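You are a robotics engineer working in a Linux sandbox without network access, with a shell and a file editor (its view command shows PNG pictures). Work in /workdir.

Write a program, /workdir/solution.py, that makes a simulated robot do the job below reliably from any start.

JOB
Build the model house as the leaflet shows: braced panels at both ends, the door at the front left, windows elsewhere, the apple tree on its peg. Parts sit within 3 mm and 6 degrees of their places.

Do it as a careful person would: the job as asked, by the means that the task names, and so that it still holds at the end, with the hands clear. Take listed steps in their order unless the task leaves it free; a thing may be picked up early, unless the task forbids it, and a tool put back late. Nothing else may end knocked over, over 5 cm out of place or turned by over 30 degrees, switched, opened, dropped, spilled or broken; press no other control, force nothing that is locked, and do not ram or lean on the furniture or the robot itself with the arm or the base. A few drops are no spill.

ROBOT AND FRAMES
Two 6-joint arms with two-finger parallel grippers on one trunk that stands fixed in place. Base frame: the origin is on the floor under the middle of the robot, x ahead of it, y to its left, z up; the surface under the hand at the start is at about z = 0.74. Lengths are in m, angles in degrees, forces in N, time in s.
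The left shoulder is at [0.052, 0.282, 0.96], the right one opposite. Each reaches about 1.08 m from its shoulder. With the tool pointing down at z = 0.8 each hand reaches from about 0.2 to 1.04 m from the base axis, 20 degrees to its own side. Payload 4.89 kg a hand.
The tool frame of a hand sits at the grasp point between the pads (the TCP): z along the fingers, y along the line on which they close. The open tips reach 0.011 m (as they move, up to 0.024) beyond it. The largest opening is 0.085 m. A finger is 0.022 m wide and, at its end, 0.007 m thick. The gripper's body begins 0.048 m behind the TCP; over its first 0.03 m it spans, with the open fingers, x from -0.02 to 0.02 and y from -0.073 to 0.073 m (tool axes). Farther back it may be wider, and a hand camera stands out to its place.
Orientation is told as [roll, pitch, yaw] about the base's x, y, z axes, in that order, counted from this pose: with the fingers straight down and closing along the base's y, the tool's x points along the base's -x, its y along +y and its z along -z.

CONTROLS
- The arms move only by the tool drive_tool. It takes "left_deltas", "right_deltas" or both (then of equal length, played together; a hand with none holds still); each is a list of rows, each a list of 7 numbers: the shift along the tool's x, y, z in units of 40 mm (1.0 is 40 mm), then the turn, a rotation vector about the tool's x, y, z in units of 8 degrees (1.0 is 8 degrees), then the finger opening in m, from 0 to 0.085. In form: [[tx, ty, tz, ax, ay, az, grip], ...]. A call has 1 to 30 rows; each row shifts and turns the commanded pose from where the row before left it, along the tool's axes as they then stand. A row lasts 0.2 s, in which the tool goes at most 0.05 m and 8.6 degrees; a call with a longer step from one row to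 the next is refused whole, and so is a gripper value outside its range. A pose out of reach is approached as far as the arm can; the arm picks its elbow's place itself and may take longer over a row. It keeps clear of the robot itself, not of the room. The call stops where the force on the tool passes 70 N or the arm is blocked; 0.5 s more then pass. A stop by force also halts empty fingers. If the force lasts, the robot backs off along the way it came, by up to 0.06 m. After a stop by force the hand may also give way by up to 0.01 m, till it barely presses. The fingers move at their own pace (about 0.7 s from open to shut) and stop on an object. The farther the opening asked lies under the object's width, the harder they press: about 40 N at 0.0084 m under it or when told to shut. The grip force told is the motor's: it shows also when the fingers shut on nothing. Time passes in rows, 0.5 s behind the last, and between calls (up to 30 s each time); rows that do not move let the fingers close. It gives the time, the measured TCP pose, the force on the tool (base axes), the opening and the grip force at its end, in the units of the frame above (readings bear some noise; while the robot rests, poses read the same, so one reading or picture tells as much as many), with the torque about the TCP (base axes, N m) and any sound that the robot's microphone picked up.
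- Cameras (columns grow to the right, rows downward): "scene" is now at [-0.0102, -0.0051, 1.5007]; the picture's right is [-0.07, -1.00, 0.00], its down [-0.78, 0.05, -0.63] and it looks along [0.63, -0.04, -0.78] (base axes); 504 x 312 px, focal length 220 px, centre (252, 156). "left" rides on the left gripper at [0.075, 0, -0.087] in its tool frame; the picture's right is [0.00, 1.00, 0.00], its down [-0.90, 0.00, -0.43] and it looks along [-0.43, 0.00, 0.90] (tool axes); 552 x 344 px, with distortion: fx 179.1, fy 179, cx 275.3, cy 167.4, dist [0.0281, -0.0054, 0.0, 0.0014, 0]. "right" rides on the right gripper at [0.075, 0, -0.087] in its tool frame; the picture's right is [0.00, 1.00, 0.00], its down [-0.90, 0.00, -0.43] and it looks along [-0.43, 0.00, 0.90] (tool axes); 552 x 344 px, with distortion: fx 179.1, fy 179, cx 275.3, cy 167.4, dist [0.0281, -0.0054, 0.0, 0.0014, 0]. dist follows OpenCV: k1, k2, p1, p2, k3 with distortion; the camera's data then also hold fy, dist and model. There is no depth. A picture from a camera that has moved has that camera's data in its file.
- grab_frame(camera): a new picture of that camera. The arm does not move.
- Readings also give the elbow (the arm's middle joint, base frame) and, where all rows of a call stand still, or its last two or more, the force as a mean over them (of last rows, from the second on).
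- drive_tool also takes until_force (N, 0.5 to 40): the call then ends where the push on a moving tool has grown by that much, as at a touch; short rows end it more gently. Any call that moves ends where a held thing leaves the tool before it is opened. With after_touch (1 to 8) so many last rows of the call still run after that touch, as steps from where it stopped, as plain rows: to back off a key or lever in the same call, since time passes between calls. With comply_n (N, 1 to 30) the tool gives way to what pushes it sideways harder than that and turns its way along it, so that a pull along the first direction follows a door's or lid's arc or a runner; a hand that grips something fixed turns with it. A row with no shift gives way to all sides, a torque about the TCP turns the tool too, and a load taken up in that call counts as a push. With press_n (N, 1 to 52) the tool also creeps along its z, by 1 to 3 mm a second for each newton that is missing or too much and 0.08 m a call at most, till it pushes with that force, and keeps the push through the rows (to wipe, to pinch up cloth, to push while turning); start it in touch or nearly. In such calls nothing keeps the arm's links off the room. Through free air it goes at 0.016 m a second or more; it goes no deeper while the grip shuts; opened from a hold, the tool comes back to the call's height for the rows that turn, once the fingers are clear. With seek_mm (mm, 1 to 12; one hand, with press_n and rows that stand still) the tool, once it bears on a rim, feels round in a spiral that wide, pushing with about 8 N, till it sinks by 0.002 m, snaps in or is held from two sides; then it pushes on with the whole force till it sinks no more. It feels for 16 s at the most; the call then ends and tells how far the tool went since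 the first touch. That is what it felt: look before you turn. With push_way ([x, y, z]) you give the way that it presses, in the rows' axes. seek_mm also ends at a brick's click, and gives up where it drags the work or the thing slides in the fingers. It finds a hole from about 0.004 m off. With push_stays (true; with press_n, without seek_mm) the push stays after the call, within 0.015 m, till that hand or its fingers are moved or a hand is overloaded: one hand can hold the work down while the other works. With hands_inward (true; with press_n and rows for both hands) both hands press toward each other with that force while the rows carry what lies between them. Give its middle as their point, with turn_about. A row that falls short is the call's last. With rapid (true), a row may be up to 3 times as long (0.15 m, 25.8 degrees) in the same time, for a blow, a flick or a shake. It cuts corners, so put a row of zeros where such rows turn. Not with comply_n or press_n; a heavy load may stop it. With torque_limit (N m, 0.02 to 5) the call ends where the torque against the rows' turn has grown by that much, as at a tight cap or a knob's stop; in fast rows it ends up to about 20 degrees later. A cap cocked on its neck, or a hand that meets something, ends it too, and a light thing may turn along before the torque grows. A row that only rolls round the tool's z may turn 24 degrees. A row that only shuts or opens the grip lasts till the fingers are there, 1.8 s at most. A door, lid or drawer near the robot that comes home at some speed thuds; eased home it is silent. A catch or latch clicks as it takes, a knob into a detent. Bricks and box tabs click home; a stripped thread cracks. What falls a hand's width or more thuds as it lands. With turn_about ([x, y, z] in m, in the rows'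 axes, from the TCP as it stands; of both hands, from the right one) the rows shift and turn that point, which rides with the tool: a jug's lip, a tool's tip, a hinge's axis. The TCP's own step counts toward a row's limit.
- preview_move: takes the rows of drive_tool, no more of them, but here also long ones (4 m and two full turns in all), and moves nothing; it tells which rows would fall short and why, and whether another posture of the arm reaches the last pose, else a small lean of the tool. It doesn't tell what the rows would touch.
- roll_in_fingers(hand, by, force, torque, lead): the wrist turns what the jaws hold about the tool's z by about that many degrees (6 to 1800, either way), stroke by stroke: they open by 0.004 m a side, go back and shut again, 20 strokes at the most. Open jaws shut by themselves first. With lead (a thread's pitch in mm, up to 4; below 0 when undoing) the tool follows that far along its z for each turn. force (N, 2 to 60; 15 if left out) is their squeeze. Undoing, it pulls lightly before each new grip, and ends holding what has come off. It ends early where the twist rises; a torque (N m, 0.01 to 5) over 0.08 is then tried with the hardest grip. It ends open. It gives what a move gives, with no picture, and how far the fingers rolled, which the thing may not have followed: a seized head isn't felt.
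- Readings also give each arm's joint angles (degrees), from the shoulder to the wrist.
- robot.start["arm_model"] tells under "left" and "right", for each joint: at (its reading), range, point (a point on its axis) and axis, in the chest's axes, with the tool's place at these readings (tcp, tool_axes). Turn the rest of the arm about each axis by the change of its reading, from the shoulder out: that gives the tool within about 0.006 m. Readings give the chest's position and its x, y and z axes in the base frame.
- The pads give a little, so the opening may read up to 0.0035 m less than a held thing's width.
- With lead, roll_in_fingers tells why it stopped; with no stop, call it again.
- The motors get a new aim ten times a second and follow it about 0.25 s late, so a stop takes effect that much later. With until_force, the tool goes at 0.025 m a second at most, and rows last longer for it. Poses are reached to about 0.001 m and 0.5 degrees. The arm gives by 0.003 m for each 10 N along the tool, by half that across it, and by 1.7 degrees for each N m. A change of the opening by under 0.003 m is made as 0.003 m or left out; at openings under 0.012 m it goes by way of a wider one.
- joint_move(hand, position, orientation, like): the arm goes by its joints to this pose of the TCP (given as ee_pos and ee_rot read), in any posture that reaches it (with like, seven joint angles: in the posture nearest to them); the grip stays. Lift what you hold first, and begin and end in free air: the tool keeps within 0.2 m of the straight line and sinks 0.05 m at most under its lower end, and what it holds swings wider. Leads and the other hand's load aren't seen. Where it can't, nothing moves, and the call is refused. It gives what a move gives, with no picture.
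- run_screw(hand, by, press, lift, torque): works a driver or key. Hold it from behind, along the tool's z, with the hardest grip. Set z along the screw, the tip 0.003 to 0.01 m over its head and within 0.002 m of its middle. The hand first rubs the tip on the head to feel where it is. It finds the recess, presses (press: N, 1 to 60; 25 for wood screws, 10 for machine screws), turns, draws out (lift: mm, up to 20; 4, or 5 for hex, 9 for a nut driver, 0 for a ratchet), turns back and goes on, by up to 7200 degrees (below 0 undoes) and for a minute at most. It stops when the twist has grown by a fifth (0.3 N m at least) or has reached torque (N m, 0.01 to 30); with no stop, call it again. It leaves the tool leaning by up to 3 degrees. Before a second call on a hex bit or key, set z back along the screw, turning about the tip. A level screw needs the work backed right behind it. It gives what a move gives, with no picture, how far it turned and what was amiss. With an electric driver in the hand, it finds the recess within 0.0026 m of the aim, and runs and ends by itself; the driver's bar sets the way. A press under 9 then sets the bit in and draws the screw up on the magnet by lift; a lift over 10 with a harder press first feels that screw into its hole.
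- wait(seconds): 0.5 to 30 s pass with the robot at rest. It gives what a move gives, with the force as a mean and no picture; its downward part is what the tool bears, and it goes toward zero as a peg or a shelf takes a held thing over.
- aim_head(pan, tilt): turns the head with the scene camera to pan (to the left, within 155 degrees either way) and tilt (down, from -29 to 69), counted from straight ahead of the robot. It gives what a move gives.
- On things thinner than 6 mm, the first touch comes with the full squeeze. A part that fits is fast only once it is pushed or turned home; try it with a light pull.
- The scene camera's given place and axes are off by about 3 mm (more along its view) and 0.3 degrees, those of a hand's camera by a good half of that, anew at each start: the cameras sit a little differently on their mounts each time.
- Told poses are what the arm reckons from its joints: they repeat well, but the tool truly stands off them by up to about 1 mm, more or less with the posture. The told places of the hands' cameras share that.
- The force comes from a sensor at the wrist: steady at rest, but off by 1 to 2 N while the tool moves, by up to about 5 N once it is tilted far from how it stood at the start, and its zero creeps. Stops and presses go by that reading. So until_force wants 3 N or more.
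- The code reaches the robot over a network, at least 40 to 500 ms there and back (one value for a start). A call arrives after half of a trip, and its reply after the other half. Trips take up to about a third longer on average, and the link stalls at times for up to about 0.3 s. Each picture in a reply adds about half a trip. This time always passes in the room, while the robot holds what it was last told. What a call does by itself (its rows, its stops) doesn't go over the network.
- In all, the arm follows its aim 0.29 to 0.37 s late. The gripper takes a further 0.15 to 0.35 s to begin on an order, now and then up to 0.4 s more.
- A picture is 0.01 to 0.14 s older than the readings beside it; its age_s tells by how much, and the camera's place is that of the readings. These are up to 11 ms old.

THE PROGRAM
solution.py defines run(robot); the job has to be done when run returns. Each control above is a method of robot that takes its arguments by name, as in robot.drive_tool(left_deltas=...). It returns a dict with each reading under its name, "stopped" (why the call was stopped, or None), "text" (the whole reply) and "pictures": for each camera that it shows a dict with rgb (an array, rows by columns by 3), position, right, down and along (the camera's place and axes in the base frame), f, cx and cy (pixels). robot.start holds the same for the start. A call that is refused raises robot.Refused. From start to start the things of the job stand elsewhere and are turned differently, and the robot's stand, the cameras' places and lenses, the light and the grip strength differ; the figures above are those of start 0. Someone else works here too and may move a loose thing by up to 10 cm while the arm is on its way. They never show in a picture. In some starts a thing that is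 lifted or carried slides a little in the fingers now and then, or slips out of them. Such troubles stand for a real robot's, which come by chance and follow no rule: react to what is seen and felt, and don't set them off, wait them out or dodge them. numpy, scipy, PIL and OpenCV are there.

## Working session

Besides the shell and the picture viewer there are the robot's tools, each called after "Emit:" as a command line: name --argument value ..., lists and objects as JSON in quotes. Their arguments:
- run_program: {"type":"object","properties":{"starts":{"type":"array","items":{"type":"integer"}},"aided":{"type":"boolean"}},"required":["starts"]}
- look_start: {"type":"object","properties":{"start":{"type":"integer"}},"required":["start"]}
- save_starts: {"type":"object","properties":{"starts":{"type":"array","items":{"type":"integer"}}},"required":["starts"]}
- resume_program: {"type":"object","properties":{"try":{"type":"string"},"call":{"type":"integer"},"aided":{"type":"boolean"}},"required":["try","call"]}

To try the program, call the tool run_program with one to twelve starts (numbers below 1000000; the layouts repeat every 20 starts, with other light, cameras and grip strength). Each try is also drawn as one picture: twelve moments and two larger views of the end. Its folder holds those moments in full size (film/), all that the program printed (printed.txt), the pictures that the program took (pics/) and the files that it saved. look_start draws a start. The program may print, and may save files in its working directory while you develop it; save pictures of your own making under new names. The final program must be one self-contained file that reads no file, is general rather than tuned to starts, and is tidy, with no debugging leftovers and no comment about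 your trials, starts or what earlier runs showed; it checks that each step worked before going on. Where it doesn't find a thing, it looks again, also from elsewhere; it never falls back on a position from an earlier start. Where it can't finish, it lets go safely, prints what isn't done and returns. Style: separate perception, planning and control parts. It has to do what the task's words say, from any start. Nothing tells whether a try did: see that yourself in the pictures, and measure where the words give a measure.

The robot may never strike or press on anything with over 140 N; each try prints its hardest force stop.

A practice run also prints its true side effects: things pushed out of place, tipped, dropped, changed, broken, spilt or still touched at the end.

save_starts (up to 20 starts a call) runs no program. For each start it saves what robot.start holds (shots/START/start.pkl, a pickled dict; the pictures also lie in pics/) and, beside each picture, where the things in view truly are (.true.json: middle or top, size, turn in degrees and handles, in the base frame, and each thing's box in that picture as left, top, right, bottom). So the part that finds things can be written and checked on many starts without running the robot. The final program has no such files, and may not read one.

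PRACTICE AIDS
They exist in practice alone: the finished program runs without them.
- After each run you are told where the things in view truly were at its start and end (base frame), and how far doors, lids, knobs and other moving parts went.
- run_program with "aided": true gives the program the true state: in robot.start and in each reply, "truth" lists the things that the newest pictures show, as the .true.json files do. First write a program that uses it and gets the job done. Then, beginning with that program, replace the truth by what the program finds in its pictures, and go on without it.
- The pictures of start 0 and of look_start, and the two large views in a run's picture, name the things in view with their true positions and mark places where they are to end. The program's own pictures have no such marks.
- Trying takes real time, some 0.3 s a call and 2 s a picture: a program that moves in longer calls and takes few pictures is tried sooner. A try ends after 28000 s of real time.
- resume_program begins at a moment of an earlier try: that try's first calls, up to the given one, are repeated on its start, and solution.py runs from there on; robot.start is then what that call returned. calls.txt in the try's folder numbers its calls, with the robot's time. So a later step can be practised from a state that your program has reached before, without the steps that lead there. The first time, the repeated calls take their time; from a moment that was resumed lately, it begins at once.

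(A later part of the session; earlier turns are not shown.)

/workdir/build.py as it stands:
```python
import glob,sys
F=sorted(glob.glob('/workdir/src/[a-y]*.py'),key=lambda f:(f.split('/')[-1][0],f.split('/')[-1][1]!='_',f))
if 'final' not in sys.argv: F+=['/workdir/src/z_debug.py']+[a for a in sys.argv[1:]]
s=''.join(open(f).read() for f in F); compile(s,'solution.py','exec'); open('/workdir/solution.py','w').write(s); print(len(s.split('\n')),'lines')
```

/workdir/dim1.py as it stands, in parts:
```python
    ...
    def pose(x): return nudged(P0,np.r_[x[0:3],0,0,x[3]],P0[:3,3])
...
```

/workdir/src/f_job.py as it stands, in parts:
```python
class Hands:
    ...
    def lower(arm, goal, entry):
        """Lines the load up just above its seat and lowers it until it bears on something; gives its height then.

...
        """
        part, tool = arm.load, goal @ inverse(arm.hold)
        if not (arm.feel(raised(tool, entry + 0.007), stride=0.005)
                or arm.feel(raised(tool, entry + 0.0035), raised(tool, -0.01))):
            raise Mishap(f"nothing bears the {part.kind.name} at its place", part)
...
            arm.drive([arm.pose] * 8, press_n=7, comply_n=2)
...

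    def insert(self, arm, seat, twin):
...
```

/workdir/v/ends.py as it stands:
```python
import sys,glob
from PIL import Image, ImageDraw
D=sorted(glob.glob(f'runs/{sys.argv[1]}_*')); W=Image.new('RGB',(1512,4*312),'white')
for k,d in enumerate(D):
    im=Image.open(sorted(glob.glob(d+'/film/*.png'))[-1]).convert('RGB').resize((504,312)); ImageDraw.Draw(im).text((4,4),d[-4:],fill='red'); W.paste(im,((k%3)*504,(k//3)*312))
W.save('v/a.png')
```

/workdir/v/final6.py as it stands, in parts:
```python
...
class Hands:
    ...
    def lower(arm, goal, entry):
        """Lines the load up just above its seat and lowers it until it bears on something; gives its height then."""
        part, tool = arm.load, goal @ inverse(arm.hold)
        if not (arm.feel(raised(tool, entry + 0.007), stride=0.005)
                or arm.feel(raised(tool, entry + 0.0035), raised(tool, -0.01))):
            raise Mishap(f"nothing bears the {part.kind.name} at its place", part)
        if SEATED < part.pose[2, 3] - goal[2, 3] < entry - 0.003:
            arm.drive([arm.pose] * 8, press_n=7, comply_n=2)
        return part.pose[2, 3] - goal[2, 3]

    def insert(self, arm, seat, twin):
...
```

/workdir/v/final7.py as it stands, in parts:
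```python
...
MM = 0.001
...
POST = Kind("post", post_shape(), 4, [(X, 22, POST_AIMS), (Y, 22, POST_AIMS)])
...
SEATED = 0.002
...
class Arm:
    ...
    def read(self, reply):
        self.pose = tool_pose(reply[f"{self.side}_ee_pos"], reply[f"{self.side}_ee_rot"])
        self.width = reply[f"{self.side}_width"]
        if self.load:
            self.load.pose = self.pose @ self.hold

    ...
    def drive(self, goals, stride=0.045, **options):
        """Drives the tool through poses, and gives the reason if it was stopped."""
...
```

Emit:
resume_program --try "042_start7012" --call 158 --aided true

```text
start 7012: the program ran to its end; ended at 438 s after 93 calls; force stops 0; side effects: mh post3 is still touched; picture: runs/045_start7012/film.png
truly, at the start (base frame, m): slate base middle [0.56, -0.148, 0.755], turned 88.0 degrees; grooved post middle [0.506, -0.327, 0.783], turned -104.0 degrees; grooved post middle [0.669, -0.604, 0.783], turned 62.0 degrees; grooved post middle [0.588, -0.354, 0.783], turned -146.0 degrees; grooved post middle [0.459, -0.315, 0.783], turned 130.0 degrees; grooved post middle [0.936, -0.411, 0.783], turned -137.0 degrees; grooved post middle [0.89, -0.53, 0.783], turned -10.0 degrees; braced panel middle [0.715, -0.45, 0.779], turned -90.0 degrees; braced panel middle [0.765, -0.36, 0.779], turned -90.0 degrees; window panel middle [0.765, -0.45, 0.779], turned -90.0 degrees; window panel middle [0.665, -0.45, 0.779], turned -90.0 degrees; window panel middle [0.715, -0.36, 0.779], turned -90.0 degrees; door panel middle [0.665, -0.36, 0.779], turned -90.0 degrees; loft floor middle [0.506, 0.134, 0.752], turned 2.0 degrees; gable middle [0.531, -0.555, 0.771], turned -89.0 degrees; gable middle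 [0.754, -0.542, 0.771], turned -114.0 degrees
truly, at the end (base frame, m): slate base middle [0.56, -0.148, 0.755], turned 88.0 degrees; grooved post middle [0.518, -0.24, 0.801], turned -92.0 degrees; grooved post middle [0.669, -0.604, 0.783], turned 62.0 degrees; grooved post middle [0.588, -0.354, 0.783], turned -146.0 degrees; grooved post middle [0.52, -0.163, 0.825], turned 178.0 degrees; grooved post middle [0.936, -0.411, 0.783], turned -137.0 degrees; grooved post middle [0.89, -0.53, 0.783], turned -10.0 degrees; braced panel middle [0.715, -0.45, 0.779], turned -90.0 degrees; braced panel middle [0.765, -0.36, 0.779], turned -90.0 degrees; window panel middle [0.665, -0.45, 0.779], turned -90.0 degrees; door panel middle [0.665, -0.36, 0.779], turned -90.0 degrees; loft floor middle [0.506, 0.134, 0.752], turned 2.0 degrees; gable middle [0.531, -0.555, 0.771], turned -89.0 degrees; gable middle [0.754, -0.542, 0.771], turned -114.0 degrees; thatched roof middle [0.783, 0.274, 0.787], turned -110.0 degrees; chimney middle [0.323, 0.136, 0.761], turned 67.0 degrees
```

```bash
cd /workdir && python build.py final && grep -v "CALL\|follow" runs/045_start7012/log.txt | cut -c1-200; grep follow runs/045_start7012/log.txt | tail -2
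```

```text
2339 lines
 314.9   SLID p1 [-0.6   0.2   7.57] [ 0.07 -0.26 -0.06] w0.0221 [0.64 0.65] e0.86 TRUE [-1.3 -0.  -0.4] y1 t0
 314.9   held p2 [-0.09  0.03  0.11] [ 0.05  0.03 -0.06] w0.0221 [0.63 0.65] e0.86 TRUE [-1.4 -0.1 -0.3] y1 t0
 322.7 PROBE (12, 2, 10) 0 0 d[-0.5 0.2 10.5|0.3 0.1 -0.1] -> d[-0.5 0.2 0.4|0.2 0.0 -0.2] 2.8s ([0.3, -1.0, 10.9], [-0.09, -0.05, 0.0])
 324.6   held p3 [-0.15 -0.22  0.96] [-0.07  0.53 -0.03] w0.0221 [0.64 0.65] e0.83 TRUE [-1.5  0.1  0. ] y1 t0
 328.5 PROBE (12, 2, 10) -0.8 0 d[-0.5 -0.4 -0.5|-0.1 0.1 -0.1] -> d[-0.5 -0.4 -0.5|-0.1 0.1 -0.1] 0.0s ([-0.5, 0.3, 0.3], [-0.04, 0.05, -0.01])
 329.4   held p4 [-0. -0. -0.] [ 0.  0. -0.] w0.0221 [0.64 0.65] e0.77 TRUE [-1.5 -0.3  0.5] y1 t1
 335.7 PROBE (12, 2, 10) 0.8 0 d[0.0 0.4 10.1|-0.2 0.1 -0.2] -> d[-0.2 0.2 9.9|-0.1 -0.0 -0.2] 2.8s ([-0.4, -1.5, 12.4], [-0.16, -0.19, -0.05])
 337.7   held p5 [ 0.1   0.43 -0.02] [0.   0.39 0.03] w0.0221 [0.63 0.66] e0.82 TRUE [-2.  -0.6  0.7] y-0 t1
 344.0 PROBE (12, 2, 10) 0 0.7 d[0.1 -0.1 10.5|-0.2 0.1 -0.2] -> d[-0.5 0.0 1.4|0.4 -0.0 -0.2] 2.8s ([0.9, -0.3, 2.0], [-0.06, -0.09, -0.03])
 344.9   held p6 [-0.  0. -0.] [-0.  0.  0.] w0.0221 [0.65 0.66] e0.71 TRUE [-2.  -0.2  1.4] y-0 t0
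 348.8 PROBE (12, 2, 10) 0 0 d[-0.5 -0.5 -0.7|-0.0 0.1 -0.1] -> d[-0.5 -0.5 -0.7|-0.0 0.1 -0.1] 0.0s ([-0.1, 0.3, 0.5], [-0.03, -0.05, -0.02])
 349.7   held p7 [-0.  0. -0.] [-0. -0.  0.] w0.0221 [0.64 0.66] e0.71 TRUE [-2.  -0.   1.6] y-0 t1
 355.9 PROBE (12, 2, 10) -1.5 0 d[0.2 -1.4 10.5|-0.0 0.1 0.1] -> d[-0.0 -1.4 10.4|-0.0 0.2 -0.0] 2.7s ([-3.4, -0.6, 13.3], [-0.16, 0.03, -0.01])
 357.8   held p8 [-0.02 -0.25 -0.59] [-0.06 -0.16 -0.03] w0.0221 [0.64 0.66] e0.80 TRUE [-1.6  0.1  0.1] y-0 t1
 363.9 PROBE (12, 2, 10) 1.5 0 d[0.2 2.0 12.0|0.3 -0.1 0.0] -> d[0.3 1.7 11.7|1.1 -0.0 0.0] 2.7s ([0.7, -0.7, 12.6], [-0.06, 0.1, 0.01])
 365.8   held p9 [0. 0. 0.] [ 0.  0. -0.] w0.0221 [0.65 0.66] e0.82 TRUE [-1.5 -0.2  0. ] y-0 t1
 371.8 PROBE (12, 2, 10) 0 1.2 d[1.6 -0.5 11.8|0.1 0.1 -0.0] -> d[1.7 -0.6 11.8|0.2 -0.0 0.1] 2.7s ([0.0, -1.5, 12.8], [-0.04, 0.13, 0.03])
 373.9   held p10 [0. 0. 0.] [ 0.  0. -0.] w0.0221 [0.65 0.66] e0.77 TRUE [-1.4 -0.5  0.7] y-0 t0
 380.2 PROBE (10, 1.2, 10) 0 0 d[-0.4 -0.3 10.0|-0.3 0.3 -0.0] -> d[-0.5 -0.5 -0.1|0.2 -0.1 0.1] 2.8s ([1.5, 0.5, 7.7], [0.03, 0.07, 0.0])
 382.1   held p11 [-0.  0. -0.] [-0.  0.  0.] w0.0221 [0.65 0.66] e0.82 TRUE [-1.4 -0.3  0.3] y-0 t0
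 388.3 PROBE (10, 1.2, 10) -0.8 0 d[-0.2 -0.9 10.5|0.2 -0.1 -0.4] -> d[-0.4 -0.8 -0.2|0.1 -0.1 -0.4] 2.8s ([0.3, -1.2, 8.8], [-0.04, -0.02, -0.01])
 390.1   held p12 [ 0.06 -0.03 -0.53] [ 0.03  0.07 -0.03] w0.0221 [0.64 0.66] e0.87 TRUE [-1.2 -0.   0.2] y0 t0
 396.3 PROBE (10, 1.2, 10) 0.8 0 d[1.0 1.1 11.6|0.3 -0.2 0.0] -> d[0.8 0.9 11.4|-0.0 -0.5 -0.1] 2.7s ([1.2, 0.7, 9.4], [0.05, -0.08, -0.03])
 398.2   held p13 [0. 0. 0.] [ 0.  0. -0.] w0.0221 [0.62 0.66] e0.84 TRUE [-1.   0.2  0.2] y-0 t1
 404.5 PROBE (10, 1.2, 10) 0 0.7 d[-0.0 -0.0 11.0|-0.0 -0.1 -0.1] -> d[-0.1 -0.2 10.8|-0.2 -0.1 -0.1] 2.8s ([0.6, -1.5, 9.9], [0.0, -0.07, 0.0])
 406.4   held p14 [0. 0. 0.] [ 0.  0. -0.] w0.0221 [0.62 0.66] e0.87 TRUE [-1.4 -0.1  0.4] y-0 t1
 412.5 PROBE (10, 1.2, 10) 0 0 d[-0.1 0.2 11.0|0.1 0.4 -0.1] -> d[-0.3 0.0 10.8|-0.0 0.4 -0.1] 2.7s ([-1.2, -2.1, 11.5], [0.09, 0.13, -0.01])
 414.4   held p15 [0.08 0.39 0.56] [0.07 0.3  0.02] w0.0221 [0.64 0.66] e0.88 TRUE [-2.  -0.   0.7] y-0 t1
 420.6 PROBE (10, 1.2, 10) -1.5 0 d[-0.3 -1.0 10.1|-0.1 0.1 -0.1] -> d[-0.9 -0.2 2.4|-0.3 -0.0 -0.2] 2.7s ([0.1, 0.7, 0.6], [-0.1, 0.01, 0.01])
 421.6   held p16 [-0. -0. -0.] [-0.  0. -0.] w0.0221 [0.65 0.66] e0.82 TRUE [-1.7 -0.8  0.8] y-0 t1
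 427.8 PROBE (10, 1.2, 10) 1.5 0 d[0.1 2.2 11.5|0.2 -0.0 -0.1] -> d[0.3 2.4 11.5|0.7 -0.1 -0.1] 2.8s ([0.2, -0.3, 7.6], [-0.14, -0.04, 0.01])
 429.8   held p17 [ 0. -0. -0.] [ 0.  0. -0.] w0.0221 [0.65 0.66] e0.75 TRUE [-1.8 -0.3  1.1] y-0 t0
 435.9 PROBE (10, 1.2, 10) 0 1.2 d[0.6 -0.3 10.4|-0.1 0.1 -0.2] -> d[0.4 -0.4 10.1|0.1 -0.1 -0.2] 2.7s ([0.0, -2.2, 9.8], [-0.05, -0.15, -0.05])
 437.8   held p18 [ 0.14 -0.44  0.33] [ 0.    0.47 -0.01] w0.0221 [0.64 0.67] e0.82 TRUE [-2.1  0.2  1. ] y-0 t0
 429.8   follow base True p17 d[-0.4 0.1 0.0|0.0 0.0 0.1] [0.63 0.77] e0.96 TRUE [-0.1 -0.9  0. ] y-0 t0
 437.8   follow base True p18 d[-0.2 0.1 0.0|0.0 0.0 -0.1] [0.65 0.79] e0.99 TRUE [-0.  -0.7  0. ] y-0 t0
```

```bash
cd /workdir && python - <<'EOF'
p='src/f_job.py'; s=open(p).read()
old='''        """Lines the load up just above its seat and lowers it until it bears on something; gives its height then."""
'''
new='''        """Lines the load up just above its seat and lowers it until it bears on something; gives its height then.

        A part that sticks inside its seat, or a post in the mouth of its socket, is pushed for as long as it sinks.
        """
'''
assert s.count(old)==1; s=s.replace(old,new)
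old='''        if SEATED < part.pose[2, 3] - goal[2, 3] < entry - 0.003:
            arm.drive([arm.pose] * 8, press_n=7, comply_n=2)
        return part.pose[2, 3] - goal[2, 3]
'''
new='''        limit = entry - (0.3 if part.kind is POST else 3) * MM
        while SEATED < (height := part.pose[2, 3] - goal[2, 3]) < limit:
            limit = height - 1.5 * MM
            arm.drive([arm.pose] * 8, press_n=7, comply_n=2)
        return height
'''
assert s.count(old)==1; s=s.replace(old,new); open(p,'w').write(s)
EOF
python build.py final && diff solution.py v/final6.py; awk 'length>120' solution.py | wc -l; cp solution.py v/final7.py; md5sum solution.py
```

```text
2344 lines
2028,2031c2028
<         """Lines the load up just above its seat and lowers it until it bears on something; gives its height then.
< 
<         A part that sticks inside its seat, or a post in the mouth of its socket, is pushed for as long as it sinks.
<         """
---
>         """Lines the load up just above its seat and lowers it until it bears on something; gives its height then."""
2036,2038c2033
<         limit = entry - (0.3 if part.kind is POST else 3) * MM
<         while SEATED < (height := part.pose[2, 3] - goal[2, 3]) < limit:
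<             limit = height - 1.5 * MM
---
>         if SEATED < part.pose[2, 3] - goal[2, 3] < entry - 0.003:
2040c2035
<         return height
---
>         return part.pose[2, 3] - goal[2, 3]
0
aaa48cfcdb82252a9e8d223110b31486  solution.py
```

Emit:
run_program --starts '[8000,8001,8002,8003,8004,8005,8006,8007,8008,8009]'

```text
start 8000: the program ran to its end; ended at 1157 s after 539 calls; force stops 0; side effects: none; picture: runs/046_start8000/film.png
truly, at the start (base frame, m): slate base middle [0.615, -0.002, 0.755], turned -90.0 degrees; grooved post middle [0.438, -0.284, 0.783], turned -142.0 degrees; grooved post middle [0.509, -0.141, 0.783], turned -90.0 degrees; grooved post middle [0.621, -0.459, 0.783], turned 83.0 degrees; grooved post middle [0.423, -0.181, 0.783], turned 45.0 degrees; grooved post middle [0.534, -0.187, 0.783], turned 46.0 degrees; grooved post middle [0.507, -0.472, 0.783], turned -151.0 degrees; braced panel middle [0.701, -0.296, 0.779], turned -98.0 degrees; braced panel middle [0.763, -0.215, 0.779], turned -98.0 degrees; window panel middle [0.75, -0.304, 0.779], turned -98.0 degrees; window panel middle [0.651, -0.289, 0.779], turned -98.0 degrees; window panel middle [0.714, -0.207, 0.779], turned -98.0 degrees; door panel middle [0.664, -0.2, 0.779], turned -98.0 degrees; loft floor middle [0.557, 0.272, 0.752], turned -86.0 degrees; gable middle [0.572, -0.388, 0.771], turned -105.0 degrees; gable middle [0.723, -0.423, 0.771], turned -106.0 degrees
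truly, at the end (base frame, m): slate base middle [0.615, -0.002, 0.755], turned -90.0 degrees; grooved post middle [0.577, 0.091, 0.801], turned -90.0 degrees; grooved post middle [0.577, 0.015, 0.801], turned 90.0 degrees; grooved post middle [0.653, -0.061, 0.801], turned 90.0 degrees; grooved post middle [0.577, -0.061, 0.801], turned -90.0 degrees; braced panel middle [0.615, -0.061, 0.803], turned 0.0 degrees; window panel middle [0.576, -0.023, 0.803], turned -90.0 degrees; door panel middle [0.576, 0.054, 0.803], turned -90.0 degrees; loft floor middle [0.615, 0.014, 0.849], turned -90.0 degrees; gable middle [0.616, -0.061, 0.874], turned -90.0 degrees; thatched roof middle [0.616, 0.015, 0.889], turned 90.0 degrees; chimney middle [0.617, 0.093, 0.948], turned 0.0 degrees; chimney middle [0.615, -0.063, 0.948], turned 90.0 degrees; iris strip middle [0.616, 0.015, 0.94], turned -91.0 degrees; apple tree middle [0.563, -0.114, 0.794], turned 37.0 degrees
The house is built.

start 8001: the program ran to its end; ended at 1337 s after 560 calls; force stops 0; side effects: none; picture: runs/046_start8001/film.png
truly, at the start (base frame, m): slate base middle [0.615, -0.152, 0.755], turned -90.0 degrees; grooved post middle [0.915, -0.453, 0.783], turned 1.0 degrees; grooved post middle [0.752, -0.147, 0.783], turned -24.0 degrees; grooved post middle [0.561, -0.543, 0.783], turned 160.0 degrees; grooved post middle [0.621, -0.634, 0.783], turned -31.0 degrees; grooved post middle [0.801, -0.59, 0.783], turned -138.0 degrees; grooved post middle [0.836, -0.465, 0.783], turned 32.0 degrees; braced panel middle [0.715, -0.45, 0.779], turned -90.0 degrees; braced panel middle [0.765, -0.36, 0.779], turned -90.0 degrees; window panel middle [0.765, -0.45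, 0.779], turned -90.0 degrees; window panel middle [0.665, -0.45, 0.779], turned -90.0 degrees; window panel middle [0.715, -0.36, 0.779], turned -90.0 degrees; door panel middle [0.665, -0.36, 0.779], turned -90.0 degrees; loft floor middle [0.499, 0.096, 0.752], turned -159.0 degrees; gable middle [0.56, -0.45, 0.771], turned -106.0 degrees; gable middle [0.706, -0.573, 0.771], turned -87.0 degrees
truly, at the end (base frame, m): slate base middle [0.615, -0.152, 0.755], turned -90.0 degrees; grooved post middle [0.577, -0.059, 0.801], turned 1.0 degrees; grooved post middle [0.653, -0.211, 0.801], turned -180.0 degrees; grooved post middle [0.577, -0.211, 0.801], turned 0.0 degrees; grooved post middle [0.577, -0.135, 0.801], turned -90.0 degrees; braced panel middle [0.615, -0.211, 0.803], turned 0.0 degrees; window panel middle [0.577, -0.172, 0.803], turned -90.0 degrees; door panel middle [0.578, -0.097, 0.803], turned -90.0 degrees; loft floor middle [0.615, -0.135, 0.849], turned -90.0 degrees; gable middle [0.615, -0.211, 0.874], turned -90.0 degrees; thatched roof middle [0.615, -0.136, 0.889], turned -90.0 degrees; chimney middle [0.615, -0.058, 0.948], turned 179.0 degrees; chimney middle [0.615, -0.214, 0.948], turned 0.0 degrees; iris strip middle [0.615, -0.136, 0.94], turned 90.0 degrees; apple tree middle [0.562, -0.263, 0.794], turned -6.0 degrees
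Looking again: the ridge strip is not where it should be.
The house is built.

start 8002: the program ran to its end; ended at 1151 s after 549 calls; force stops 0; side effects: none; picture: runs/046_start8002/film.png
truly, at the start (base frame, m): slate base middle [0.407, 0.046, 0.755], turned 168.0 degrees; grooved post middle [0.484, -0.269, 0.783], turned -17.0 degrees; grooved post middle [0.508, -0.227, 0.783], turned -7.0 degrees; grooved post middle [0.64, -0.023, 0.783], turned 53.0 degrees; grooved post middle [0.437, -0.157, 0.783], turned -171.0 degrees; grooved post middle [0.748, -0.385, 0.783], turned 42.0 degrees; grooved post middle [0.656, -0.484, 0.783], turned -65.0 degrees; braced panel middle [0.679, -0.298, 0.779], turned -92.0 degrees; braced panel middle [0.731, -0.209, 0.779], turned -92.0 degrees; window panel middle [0.729, -0.299, 0.779], turned -92.0 degrees; window panel middle [0.629, -0.296, 0.779], turned -92.0 degrees; window panel middle [0.682, -0.208, 0.779], turned -92.0 degrees; door panel middle [0.632, -0.206, 0.779], turned -92.0 degrees; loft floor middle [0.425, 0.323, 0.752], turned -138.0 degrees; gable middle [0.499, -0.32, 0.771], turned -73.0 degrees; gable middle [0.554, -0.428, 0.771], turned -54.0 degrees
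truly, at the end (base frame, m): slate base middle [0.407, 0.046, 0.755], turned 168.0 degrees; grooved post middle [0.343, 0.021, 0.801], turned -12.0 degrees; grooved post middle [0.417, 0.005, 0.801], turned 78.0 degrees; grooved post middle [0.492, -0.01, 0.801], turned 168.0 degrees; grooved post middle [0.358, 0.096, 0.801], turned -12.0 degrees; braced panel middle [0.35, 0.058, 0.803], turned -102.0 degrees; window panel middle [0.38, 0.013, 0.803], turned -12.0 degrees; window panel middle [0.454, -0.002, 0.803], turned -12.0 degrees; loft floor middle [0.425, 0.042, 0.849], turned 168.0 degrees; thatched roof middle [0.425, 0.043, 0.889], turned 169.0 degrees; chimney middle [0.501, 0.027, 0.948], turned -102.0 degrees; chimney middle [0.349, 0.058, 0.948], turned 169.0 degrees; iris strip middle [0.424, 0.042, 0.94], turned -12.0 degrees; apple tree middle [0.31, 0.12, 0.794], turned 46.0 degrees
The house is built.

start 8003: the program ran to its end; ended at 1134 s after 535 calls; force stops 0; side effects: none; picture: runs/046_start8003/film.png
truly, at the start (base frame, m): slate base middle [0.47, -0.115, 0.755], turned 173.0 degrees; grooved post middle [0.694, -0.589, 0.783], turned 152.0 degrees; grooved post middle [0.842, -0.61, 0.783], turned 53.0 degrees; grooved post middle [0.654, -0.639, 0.783], turned -122.0 degrees; grooved post middle [0.477, -0.373, 0.783], turned 72.0 degrees; grooved post middle [0.658, -0.536, 0.783], turned -30.0 degrees; grooved post middle [0.393, -0.562, 0.783], turned -119.0 degrees; braced panel middle [0.704, -0.422, 0.779], turned -95.0 degrees; braced panel middle [0.762, -0.337, 0.779], turned -95.0 degrees; window panel middle [0.754, -0.426, 0.779], turned -95.0 degrees; window panel middle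 [0.654, -0.417, 0.779], turned -95.0 degrees; window panel middle [0.712, -0.332, 0.779], turned -95.0 degrees; door panel middle [0.662, -0.328, 0.779], turned -95.0 degrees; loft floor middle [0.46, 0.208, 0.752], turned 93.0 degrees; gable middle [0.513, -0.537, 0.771], turned -104.0 degrees; gable middle [0.821, -0.523, 0.771], turned -113.0 degrees
truly, at the end (base frame, m): slate base middle [0.47, -0.115, 0.755], turned 173.0 degrees; grooved post middle [0.416, -0.069, 0.801], turned 83.0 degrees; grooved post middle [0.558, -0.164, 0.801], turned 83.0 degrees; grooved post middle [0.407, -0.145, 0.801], turned -7.0 degrees; grooved post middle [0.482, -0.154, 0.801], turned -97.0 degrees; braced panel middle [0.411, -0.107, 0.803], turned -97.0 degrees; window panel middle [0.444, -0.149, 0.803], turned -7.0 degrees; window panel middle [0.519, -0.159, 0.803], turned -7.0 degrees; loft floor middle [0.488, -0.117, 0.849], turned -7.0 degrees; thatched roof middle [0.487, -0.116, 0.889], turned 173.0 degrees; chimney middle [0.41, -0.107, 0.948], turned 172.0 degrees; chimney middle [0.564, -0.126, 0.948], turned -7.0 degrees; iris strip middle [0.487, -0.116, 0.94], turned 173.0 degrees; apple tree middle [0.367, -0.049, 0.794], turned -88.0 degrees
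The house is built.

start 8004: the program ran to its end; ended at 1125 s after 537 calls; force stops 0; side effects: none; picture: runs/046_start8004/film.png
truly, at the start (base frame, m): slate base middle [0.589, -0.008, 0.755], turned -84.0 degrees; grooved post middle [0.436, -0.417, 0.783], turned 19.0 degrees; grooved post middle [0.459, -0.361, 0.783], turned 162.0 degrees; grooved post middle [0.643, -0.417, 0.783], turned -123.0 degrees; grooved post middle [0.785, -0.284, 0.783], turned 147.0 degrees; grooved post middle [0.441, -0.115, 0.783], turned -139.0 degrees; grooved post middle [0.451, -0.468, 0.783], turned 22.0 degrees; braced panel middle [0.669, -0.314, 0.779], turned -90.0 degrees; braced panel middle [0.719, -0.224, 0.779], turned -90.0 degrees; window panel middle [0.719, -0.314, 0.779], turned -90.0 degrees; window panel middle [0.619, -0.313, 0.779], turned -90.0 degrees; window panel middle [0.669, -0.224, 0.779], turned -90.0 degrees; door panel middle [0.619, -0.223, 0.779], turned -90.0 degrees; loft floor middle [0.525, 0.258, 0.752], turned -14.0 degrees; gable middle [0.487, -0.285, 0.771], turned -64.0 degrees; gable middle [0.644, -0.491, 0.771], turned -75.0 degrees
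truly, at the end (base frame, m): slate base middle [0.589, -0.008, 0.755], turned -84.0 degrees; grooved post middle [0.549, 0.005, 0.801], turned 96.0 degrees; grooved post middle [0.633, -0.063, 0.801], turned -174.0 degrees; grooved post middle [0.541, 0.081, 0.801], turned -84.0 degrees; grooved post middle [0.557, -0.071, 0.801], turned 96.0 degrees; braced panel middle [0.595, -0.066, 0.803], turned 6.0 degrees; window panel middle [0.553, -0.033, 0.803], turned -84.0 degrees; door panel middle [0.544, 0.043, 0.803], turned -84.0 degrees; loft floor middle [0.587, 0.01, 0.849], turned -84.0 degrees; gable middle [0.595, -0.066, 0.874], turned -84.0 degrees; thatched roof middle [0.588, 0.01, 0.889], turned -84.0 degrees; chimney middle [0.595, -0.068, 0.948], turned -174.0 degrees; chimney middle [0.58, 0.087, 0.948], turned -175.0 degrees; iris strip middle [0.587, 0.009, 0.94], turned -84.0 degrees; apple tree middle [0.548, -0.124, 0.794], turned -134.0 degrees
The house is built.

start 8005: the program ran to its end; ended at 1248 s after 538 calls; force stops 0; side effects: none; picture: runs/046_start8005/film.png
truly, at the start (base frame, m): slate base middle [0.498, 0.018, 0.755], turned 177.0 degrees; grooved post middle [0.622, -0.18, 0.783], turned -78.0 degrees; grooved post middle [0.727, -0.418, 0.783], turned -175.0 degrees; grooved post middle [0.619, -0.099, 0.783], turned -95.0 degrees; grooved post middle [0.543, -0.226, 0.783], turned -91.0 degrees; grooved post middle [0.905, -0.227, 0.783], turned 179.0 degrees; grooved post middle [0.622, -0.275, 0.783], turned -53.0 degrees; braced panel middle [0.793, -0.287, 0.779], turned -83.0 degrees; braced panel middle [0.832, -0.191, 0.779], turned -83.0 degrees; window panel middle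 [0.843, -0.281, 0.779], turned -83.0 degrees; window panel middle [0.743, -0.293, 0.779], turned -83.0 degrees; window panel middle [0.782, -0.198, 0.779], turned -83.0 degrees; door panel middle [0.732, -0.204, 0.779], turned -83.0 degrees; loft floor middle [0.573, 0.327, 0.752], turned 103.0 degrees; gable middle [0.571, -0.353, 0.771], turned -68.0 degrees; gable middle [0.832, -0.39, 0.771], turned -55.0 degrees
truly, at the end (base frame, m): slate base middle [0.498, 0.018, 0.755], turned 177.0 degrees; grooved post middle [0.513, -0.021, 0.801], turned -93.0 degrees; grooved post middle [0.441, 0.059, 0.801], turned -93.0 degrees; grooved post middle [0.589, -0.023, 0.801], turned -92.0 degrees; grooved post middle [0.437, -0.017, 0.801], turned -93.0 degrees; braced panel middle [0.44, 0.021, 0.803], turned -93.0 degrees; window panel middle [0.475, -0.019, 0.803], turned -3.0 degrees; window panel middle [0.551, -0.022, 0.803], turned -2.0 degrees; loft floor middle [0.515, 0.017, 0.849], turned -2.0 degrees; thatched roof middle [0.515, 0.017, 0.889], turned 177.0 degrees; chimney middle [0.437, 0.021, 0.948], turned -93.0 degrees; chimney middle [0.593, 0.013, 0.949], turned 177.0 degrees; iris strip middle [0.515, 0.018, 0.94], turned -3.0 degrees; apple tree middle [0.39, 0.076, 0.794], turned -107.0 degrees
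Looking again: the window panel slipped out of the fingers.
The house is built.

start 8006: the program ran to its end; ended at 1069 s after 506 calls; force stops 0; side effects: none; picture: runs/046_start8006/film.png
truly, at the start (base frame, m): slate base middle [0.615, -0.102, 0.755], turned -90.0 degrees; grooved post middle [0.737, -0.148, 0.783], turned 118.0 degrees; grooved post middle [0.555, -0.302, 0.783], turned -34.0 degrees; grooved post middle [0.374, -0.339, 0.783], turned -145.0 degrees; grooved post middle [0.469, -0.139, 0.783], turned 22.0 degrees; grooved post middle [0.636, -0.328, 0.783], turned -150.0 degrees; grooved post middle [0.522, -0.404, 0.783], turned 53.0 degrees; braced panel middle [0.738, -0.421, 0.779], turned -89.0 degrees; braced panel middle [0.786, -0.33, 0.779], turned -89.0 degrees; window panel middle [0.788, -0.42, 0.779], turned -89.0 degrees; window panel middle [0.688, -0.422, 0.779], turned -89.0 degrees; window panel middle [0.736, -0.331, 0.779], turned -89.0 degrees; door panel middle [0.686, -0.332, 0.779], turned -89.0 degrees; loft floor middle [0.403, 0.106, 0.752], turned -131.0 degrees; gable middle [0.505, -0.471, 0.771], turned -114.0 degrees; gable middle [0.654, -0.586, 0.771], turned -71.0 degrees
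truly, at the end (base frame, m): slate base middle [0.615, -0.102, 0.755], turned -90.0 degrees; grooved post middle [0.653, -0.161, 0.801], turned 0.0 degrees; grooved post middle [0.577, -0.161, 0.801], turned -90.0 degrees; grooved post middle [0.577, -0.009, 0.801], turned -90.0 degrees; grooved post middle [0.577, -0.085, 0.801], turned 89.0 degrees; braced panel middle [0.615, -0.16, 0.803], turned 0.0 degrees; window panel middle [0.576, -0.122, 0.803], turned -90.0 degrees; door panel middle [0.577, -0.047, 0.803], turned -90.0 degrees; loft floor middle [0.616, -0.084, 0.849], turned -90.0 degrees; gable middle [0.616, -0.16, 0.874], turned -90.0 degrees; thatched roof middle [0.616, -0.084, 0.889], turned -90.0 degrees; chimney middle [0.616, -0.006, 0.948], turned 0.0 degrees; chimney middle [0.616, -0.162, 0.948], turned -180.0 degrees; iris strip middle [0.616, -0.085, 0.94], turned -90.0 degrees; apple tree middle [0.563, -0.213, 0.794], turned 4.0 degrees
The house is built.

start 8007: the program ran to its end; ended at 1357 s after 587 calls; force stops 0; side effects: none; picture: runs/046_start8007/film.png
truly, at the start (base frame, m): slate base middle [0.374, -0.017, 0.755], turned 6.0 degrees; grooved post middle [0.545, -0.209, 0.783], turned -10.0 degrees; grooved post middle [0.605, -0.059, 0.783], turned -45.0 degrees; grooved post middle [0.903, -0.397, 0.783], turned 29.0 degrees; grooved post middle [0.805, -0.339, 0.783], turned 152.0 degrees; grooved post middle [0.419, -0.17, 0.783], turned 50.0 degrees; grooved post middle [0.264, -0.252, 0.783], turned -16.0 degrees; braced panel middle [0.679, -0.326, 0.779], turned -91.0 degrees; braced panel middle [0.731, -0.237, 0.779], turned -91.0 degrees; window panel middle [0.729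, -0.327, 0.779], turned -91.0 degrees; window panel middle [0.629, -0.325, 0.779], turned -91.0 degrees; window panel middle [0.681, -0.236, 0.779], turned -91.0 degrees; door panel middle [0.631, -0.235, 0.779], turned -91.0 degrees; loft floor middle [0.325, 0.22, 0.752], turned 140.0 degrees; gable middle [0.535, -0.367, 0.771], turned -113.0 degrees; gable middle [0.638, -0.481, 0.771], turned -72.0 degrees
truly, at the end (base frame, m): slate base middle [0.374, -0.017, 0.755], turned 6.0 degrees; grooved post middle [0.436, -0.049, 0.801], turned 96.0 degrees; grooved post middle [0.361, -0.057, 0.801], turned -174.0 degrees; grooved post middle [0.277, 0.011, 0.801], turned 96.0 degrees; grooved post middle [0.285, -0.066, 0.801], turned 6.0 degrees; braced panel middle [0.281, -0.027, 0.803], turned -84.0 degrees; window panel middle [0.399, -0.053, 0.803], turned 6.0 degrees; door panel middle [0.324, -0.062, 0.803], turned 6.0 degrees; loft floor middle [0.358, -0.02, 0.849], turned -174.0 degrees; thatched roof middle [0.357, -0.019, 0.889], turned 6.0 degrees; chimney middle [0.279, -0.027, 0.948], turned -174.0 degrees; chimney middle [0.434, -0.011, 0.948], turned 6.0 degrees; iris strip middle [0.357, -0.019, 0.94], turned -174.0 degrees; apple tree middle [0.489, -0.057, 0.794], turned -41.0 degrees
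Looking again: the fingers did not close on the chimney as planned.
The house is built.

start 8008: the program ran to its end; ended at 1381 s after 601 calls; force stops 0; side effects: none; picture: runs/046_start8008/film.png
truly, at the start (base frame, m): slate base middle [0.615, -0.152, 0.755], turned -90.0 degrees; grooved post middle [0.764, -0.037, 0.783], turned 140.0 degrees; grooved post middle [0.824, -0.492, 0.783], turned -55.0 degrees; grooved post middle [0.473, -0.28, 0.783], turned 129.0 degrees; grooved post middle [0.398, -0.362, 0.783], turned 130.0 degrees; grooved post middle [0.634, -0.591, 0.783], turned 15.0 degrees; grooved post middle [0.599, -0.45, 0.783], turned -148.0 degrees; braced panel middle [0.715, -0.45, 0.779], turned -90.0 degrees; braced panel middle [0.765, -0.36, 0.779], turned -90.0 degrees; window panel middle [0.765, -0.45, 0.779], turned -90.0 degrees; window panel middle [0.665, -0.45, 0.779], turned -90.0 degrees; window panel middle [0.715, -0.36, 0.779], turned -90.0 degrees; door panel middle [0.665, -0.36, 0.779], turned -90.0 degrees; loft floor middle [0.487, 0.156, 0.752], turned -180.0 degrees; gable middle [0.474, -0.533, 0.771], turned -92.0 degrees; gable middle [0.615, -0.543, 0.771], turned -90.0 degrees
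truly, at the end (base frame, m): slate base middle [0.615, -0.152, 0.755], turned -90.0 degrees; grooved post middle [0.577, -0.134, 0.801], turned 0.0 degrees; grooved post middle [0.577, -0.059, 0.801], turned -180.0 degrees; grooved post middle [0.577, -0.211, 0.801], turned 90.0 degrees; grooved post middle [0.653, -0.211, 0.801], turned -90.0 degrees; braced panel middle [0.614, -0.21, 0.803], turned 0.0 degrees; window panel middle [0.577, -0.173, 0.803], turned -90.0 degrees; door panel middle [0.577, -0.096, 0.803], turned -90.0 degrees; loft floor middle [0.616, -0.134, 0.849], turned 90.0 degrees; gable middle [0.616, -0.21, 0.874], turned -90.0 degrees; thatched roof middle [0.616, -0.135, 0.889], turned -89.0 degrees; chimney middle [0.615, -0.057, 0.948], turned 1.0 degrees; chimney middle [0.617, -0.213, 0.948], turned -90.0 degrees; iris strip middle [0.615, -0.135, 0.94], turned 91.0 degrees; apple tree middle [0.563, -0.262, 0.794], turned 27.0 degrees
Looking again: the post is not where it should be.
The house is built.

start 8009: the program ran to its end; ended at 1723 s after 772 calls; force stops 0; side effects: none; picture: runs/046_start8009/film.png
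truly, at the start (base frame, m): slate base middle [0.565, -0.152, 0.755], turned -90.0 degrees; grooved post middle [0.352, -0.221, 0.783], turned 71.0 degrees; grooved post middle [0.429, -0.204, 0.783], turned -1.0 degrees; grooved post middle [0.413, -0.253, 0.783], turned 167.0 degrees; grooved post middle [0.51, -0.633, 0.783], turned -109.0 degrees; grooved post middle [0.451, -0.355, 0.783], turned -6.0 degrees; grooved post middle [0.304, -0.511, 0.783], turned 55.0 degrees; braced panel middle [0.632, -0.45, 0.779], turned -94.0 degrees; braced panel middle [0.688, -0.364, 0.779], turned -94.0 degrees; window panel middle [0.682, -0.454, 0.779], turned -94.0 degrees; window panel middle [0.582, -0.447, 0.779], turned -94.0 degrees; window panel middle [0.638, -0.36, 0.779], turned -94.0 degrees; door panel middle [0.588, -0.357, 0.779], turned -94.0 degrees; loft floor middle [0.429, 0.111, 0.752], turned -99.0 degrees; gable middle [0.489, -0.518, 0.771], turned -96.0 degrees; gable middle [0.769, -0.527, 0.771], turned -121.0 degrees
truly, at the end (base frame, m): slate base middle [0.565, -0.152, 0.755], turned -90.0 degrees; grooved post middle [0.603, -0.211, 0.801], turned 90.0 degrees; grooved post middle [0.527, -0.211, 0.801], turned -90.0 degrees; grooved post middle [0.527, -0.059, 0.801], turned 0.0 degrees; grooved post middle [0.527, -0.135, 0.801], turned -180.0 degrees; braced panel middle [0.565, -0.21, 0.803], turned 0.0 degrees; window panel middle [0.528, -0.173, 0.803], turned -90.0 degrees; door panel middle [0.527, -0.097, 0.803], turned -90.0 degrees; loft floor middle [0.565, -0.136, 0.849], turned -90.0 degrees; gable middle [0.565, -0.212, 0.874], turned -90.0 degrees; thatched roof middle [0.566, -0.136, 0.889], turned 90.0 degrees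; chimney middle [0.566, -0.213, 0.948], turned -90.0 degrees; chimney middle [0.566, -0.058, 0.948], turned 180.0 degrees; iris strip middle [0.565, -0.136, 0.94], turned -90.0 degrees; apple tree middle [0.513, -0.262, 0.794], turned -135.0 degrees
Looking again: the post slipped out of the fingers.
Looking again: the braced panel slipped out of the fingers.
The house is built.
```

```bash
cd /workdir && cat > v/e046.txt <<'EOF'
8000: slate base middle [0.615, -0.002, 0.755], turned -90.0 degrees; grooved post middle [0.577, 0.091, 0.801], turned -90.0 degrees; grooved post middle [0.577, 0.015, 0.801], turned 90.0 degrees; grooved post middle [0.653, -0.061, 0.801], turned 90.0 degrees; grooved post middle [0.577, -0.061, 0.801], turned -90.0 degrees; braced panel middle [0.615, -0.061, 0.803], turned 0.0 degrees; window panel middle [0.576, -0.023, 0.803], turned -90.0 degrees; door panel middle [0.576, 0.054, 0.803], turned -90.0 degrees; loft floor middle [0.615, 0.014, 0.849], turned -90.0 degrees; gable middle [0.616, -0.061, 0.874], turned -90.0 degrees; thatched roof middle [0.616, 0.015, 0.889], turned 90.0 degrees; chimney middle [0.617, 0.093, 0.948], turned 0.0 degrees; chimney middle [0.615, -0.063, 0.948], turned 90.0 degrees; iris strip middle [0.616, 0.015, 0.94], turned -91.0 degrees; apple tree middle [0.563, -0.114, 0.794], turned 37.0 degrees
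8001: slate base middle [0.615, -0.152, 0.755], turned -90.0 degrees; grooved post middle [0.577, -0.059, 0.801], turned 1.0 degrees; grooved post middle [0.653, -0.211, 0.801], turned -180.0 degrees; grooved post middle [0.577, -0.211, 0.801], turned 0.0 degrees; grooved post middle [0.577, -0.135, 0.801], turned -90.0 degrees; braced panel middle [0.615, -0.211, 0.803], turned 0.0 degrees; window panel middle [0.577, -0.172, 0.803], turned -90.0 degrees; door panel middle [0.578, -0.097, 0.803], turned -90.0 degrees; loft floor middle [0.615, -0.135, 0.849], turned -90.0 degrees; gable middle [0.615, -0.211, 0.874], turned -90.0 degrees; thatched roof middle [0.615, -0.136, 0.889], turned -90.0 degrees; chimney middle [0.615, -0.058, 0.948], turned 179.0 degrees; chimney middle [0.615, -0.214, 0.948], turned 0.0 degrees; iris strip middle [0.615, -0.136, 0.94], turned 90.0 degrees; apple tree middle [0.562, -0.263, 0.794], turned -6.0 degrees
8002: slate base middle [0.407, 0.046, 0.755], turned 168.0 degrees; grooved post middle [0.343, 0.021, 0.801], turned -12.0 degrees; grooved post middle [0.417, 0.005, 0.801], turned 78.0 degrees; grooved post middle [0.492, -0.01, 0.801], turned 168.0 degrees; grooved post middle [0.358, 0.096, 0.801], turned -12.0 degrees; braced panel middle [0.35, 0.058, 0.803], turned -102.0 degrees; window panel middle [0.38, 0.013, 0.803], turned -12.0 degrees; window panel middle [0.454, -0.002, 0.803], turned -12.0 degrees; loft floor middle [0.425, 0.042, 0.849], turned 168.0 degrees; thatched roof middle [0.425, 0.043, 0.889], turned 169.0 degrees; chimney middle [0.501, 0.027, 0.948], turned -102.0 degrees; chimney middle [0.349, 0.058, 0.948], turned 169.0 degrees; iris strip middle [0.424, 0.042, 0.94], turned -12.0 degrees; apple tree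 middle [0.31, 0.12, 0.794], turned 46.0 degrees
8003: slate base middle [0.47, -0.115, 0.755], turned 173.0 degrees; grooved post middle [0.416, -0.069, 0.801], turned 83.0 degrees; grooved post middle [0.558, -0.164, 0.801], turned 83.0 degrees; grooved post middle [0.407, -0.145, 0.801], turned -7.0 degrees; grooved post middle [0.482, -0.154, 0.801], turned -97.0 degrees; braced panel middle [0.411, -0.107, 0.803], turned -97.0 degrees; window panel middle [0.444, -0.149, 0.803], turned -7.0 degrees; window panel middle [0.519, -0.159, 0.803], turned -7.0 degrees; loft floor middle [0.488, -0.117, 0.849], turned -7.0 degrees; thatched roof middle [0.487, -0.116, 0.889], turned 173.0 degrees; chimney middle [0.41, -0.107, 0.948], turned 172.0 degrees; chimney middle [0.564, -0.126, 0.948], turned -7.0 degrees; iris strip middle [0.487, -0.116, 0.94], turned 173.0 degrees; apple tree middle [0.367, -0.049, 0.794], turned -88.0 degrees
8004: slate base middle [0.589, -0.008, 0.755], turned -84.0 degrees; grooved post middle [0.549, 0.005, 0.801], turned 96.0 degrees; grooved post middle [0.633, -0.063, 0.801], turned -174.0 degrees; grooved post middle [0.541, 0.081, 0.801], turned -84.0 degrees; grooved post middle [0.557, -0.071, 0.801], turned 96.0 degrees; braced panel middle [0.595, -0.066, 0.803], turned 6.0 degrees; window panel middle [0.553, -0.033, 0.803], turned -84.0 degrees; door panel middle [0.544, 0.043, 0.803], turned -84.0 degrees; loft floor middle [0.587, 0.01, 0.849], turned -84.0 degrees; gable middle [0.595, -0.066, 0.874], turned -84.0 degrees; thatched roof middle [0.588, 0.01, 0.889], turned -84.0 degrees; chimney middle [0.595, -0.068, 0.948], turned -174.0 degrees; chimney middle [0.58, 0.087, 0.948], turned -175.0 degrees; iris strip middle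 [0.587, 0.009, 0.94], turned -84.0 degrees; apple tree middle [0.548, -0.124, 0.794], turned -134.0 degrees
8005: slate base middle [0.498, 0.018, 0.755], turned 177.0 degrees; grooved post middle [0.513, -0.021, 0.801], turned -93.0 degrees; grooved post middle [0.441, 0.059, 0.801], turned -93.0 degrees; grooved post middle [0.589, -0.023, 0.801], turned -92.0 degrees; grooved post middle [0.437, -0.017, 0.801], turned -93.0 degrees; braced panel middle [0.44, 0.021, 0.803], turned -93.0 degrees; window panel middle [0.475, -0.019, 0.803], turned -3.0 degrees; window panel middle [0.551, -0.022, 0.803], turned -2.0 degrees; loft floor middle [0.515, 0.017, 0.849], turned -2.0 degrees; thatched roof middle [0.515, 0.017, 0.889], turned 177.0 degrees; chimney middle [0.437, 0.021, 0.948], turned -93.0 degrees; chimney middle [0.593, 0.013, 0.949], turned 177.0 degrees; iris strip middle [0.515, 0.018, 0.94], turned -3.0 degrees; apple tree middle [0.39, 0.076, 0.794], turned -107.0 degrees
8006: slate base middle [0.615, -0.102, 0.755], turned -90.0 degrees; grooved post middle [0.653, -0.161, 0.801], turned 0.0 degrees; grooved post middle [0.577, -0.161, 0.801], turned -90.0 degrees; grooved post middle [0.577, -0.009, 0.801], turned -90.0 degrees; grooved post middle [0.577, -0.085, 0.801], turned 89.0 degrees; braced panel middle [0.615, -0.16, 0.803], turned 0.0 degrees; window panel middle [0.576, -0.122, 0.803], turned -90.0 degrees; door panel middle [0.577, -0.047, 0.803], turned -90.0 degrees; loft floor middle [0.616, -0.084, 0.849], turned -90.0 degrees; gable middle [0.616, -0.16, 0.874], turned -90.0 degrees; thatched roof middle [0.616, -0.084, 0.889], turned -90.0 degrees; chimney middle [0.616, -0.006, 0.948], turned 0.0 degrees; chimney middle [0.616,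 -0.162, 0.948], turned -180.0 degrees; iris strip middle [0.616, -0.085, 0.94], turned -90.0 degrees; apple tree middle [0.563, -0.213, 0.794], turned 4.0 degrees
8007: slate base middle [0.374, -0.017, 0.755], turned 6.0 degrees; grooved post middle [0.436, -0.049, 0.801], turned 96.0 degrees; grooved post middle [0.361, -0.057, 0.801], turned -174.0 degrees; grooved post middle [0.277, 0.011, 0.801], turned 96.0 degrees; grooved post middle [0.285, -0.066, 0.801], turned 6.0 degrees; braced panel middle [0.281, -0.027, 0.803], turned -84.0 degrees; window panel middle [0.399, -0.053, 0.803], turned 6.0 degrees; door panel middle [0.324, -0.062, 0.803], turned 6.0 degrees; loft floor middle [0.358, -0.02, 0.849], turned -174.0 degrees; thatched roof middle [0.357, -0.019, 0.889], turned 6.0 degrees; chimney middle [0.279, -0.027, 0.948], turned -174.0 degrees; chimney middle [0.434, -0.011, 0.948], turned 6.0 degrees; iris strip middle [0.357, -0.019, 0.94], turned -174.0 degrees; apple tree middle [0.489, -0.057, 0.794], turned -41.0 degrees
8008: slate base middle [0.615, -0.152, 0.755], turned -90.0 degrees; grooved post middle [0.577, -0.134, 0.801], turned 0.0 degrees; grooved post middle [0.577, -0.059, 0.801], turned -180.0 degrees; grooved post middle [0.577, -0.211, 0.801], turned 90.0 degrees; grooved post middle [0.653, -0.211, 0.801], turned -90.0 degrees; braced panel middle [0.614, -0.21, 0.803], turned 0.0 degrees; window panel middle [0.577, -0.173, 0.803], turned -90.0 degrees; door panel middle [0.577, -0.096, 0.803], turned -90.0 degrees; loft floor middle [0.616, -0.134, 0.849], turned 90.0 degrees; gable middle [0.616, -0.21, 0.874], turned -90.0 degrees; thatched roof middle [0.616, -0.135, 0.889], turned -89.0 degrees; chimney middle [0.615, -0.057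, 0.948], turned 1.0 degrees; chimney middle [0.617, -0.213, 0.948], turned -90.0 degrees; iris strip middle [0.615, -0.135, 0.94], turned 91.0 degrees; apple tree middle [0.563, -0.262, 0.794], turned 27.0 degrees
8009: slate base middle [0.565, -0.152, 0.755], turned -90.0 degrees; grooved post middle [0.603, -0.211, 0.801], turned 90.0 degrees; grooved post middle [0.527, -0.211, 0.801], turned -90.0 degrees; grooved post middle [0.527, -0.059, 0.801], turned 0.0 degrees; grooved post middle [0.527, -0.135, 0.801], turned -180.0 degrees; braced panel middle [0.565, -0.21, 0.803], turned 0.0 degrees; window panel middle [0.528, -0.173, 0.803], turned -90.0 degrees; door panel middle [0.527, -0.097, 0.803], turned -90.0 degrees; loft floor middle [0.565, -0.136, 0.849], turned -90.0 degrees; gable middle [0.565, -0.212, 0.874], turned -90.0 degrees; thatched roof middle [0.566, -0.136, 0.889], turned 90.0 degrees; chimney middle [0.566, -0.213, 0.948], turned -90.0 degrees; chimney middle [0.566, -0.058, 0.948], turned 180.0 degrees; iris strip middle [0.565, -0.136, 0.94], turned -90.0 degrees; apple tree middle [0.513, -0.262, 0.794], turned -135.0 degrees
EOF
python chk.py < v/e046.txt; python v/ends.py 046
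```

```text
8000 14 parts; worst 2.1 mm (chimney), worst turn 1 deg
8001 14 parts; worst 1.5 mm (chimney), worst turn 1 deg
8002 13 parts; worst 1.3 mm (chimney), worst turn 1 deg
8003 13 parts; worst 1.4 mm (window panel), worst turn 1 deg
8004 14 parts; worst 1.5 mm (door panel), worst turn 1 deg
8005 13 parts; worst 1.6 mm (grooved post), worst turn 1 deg
8006 14 parts; worst 1.1 mm (chimney), worst turn 1 deg
8007 13 parts; worst 1.8 mm (loft floor), worst turn 0 deg
8008 14 parts; worst 2.0 mm (chimney), worst turn 1 deg
8009 14 parts; worst 1.8 mm (chimney), worst turn 0 deg
```

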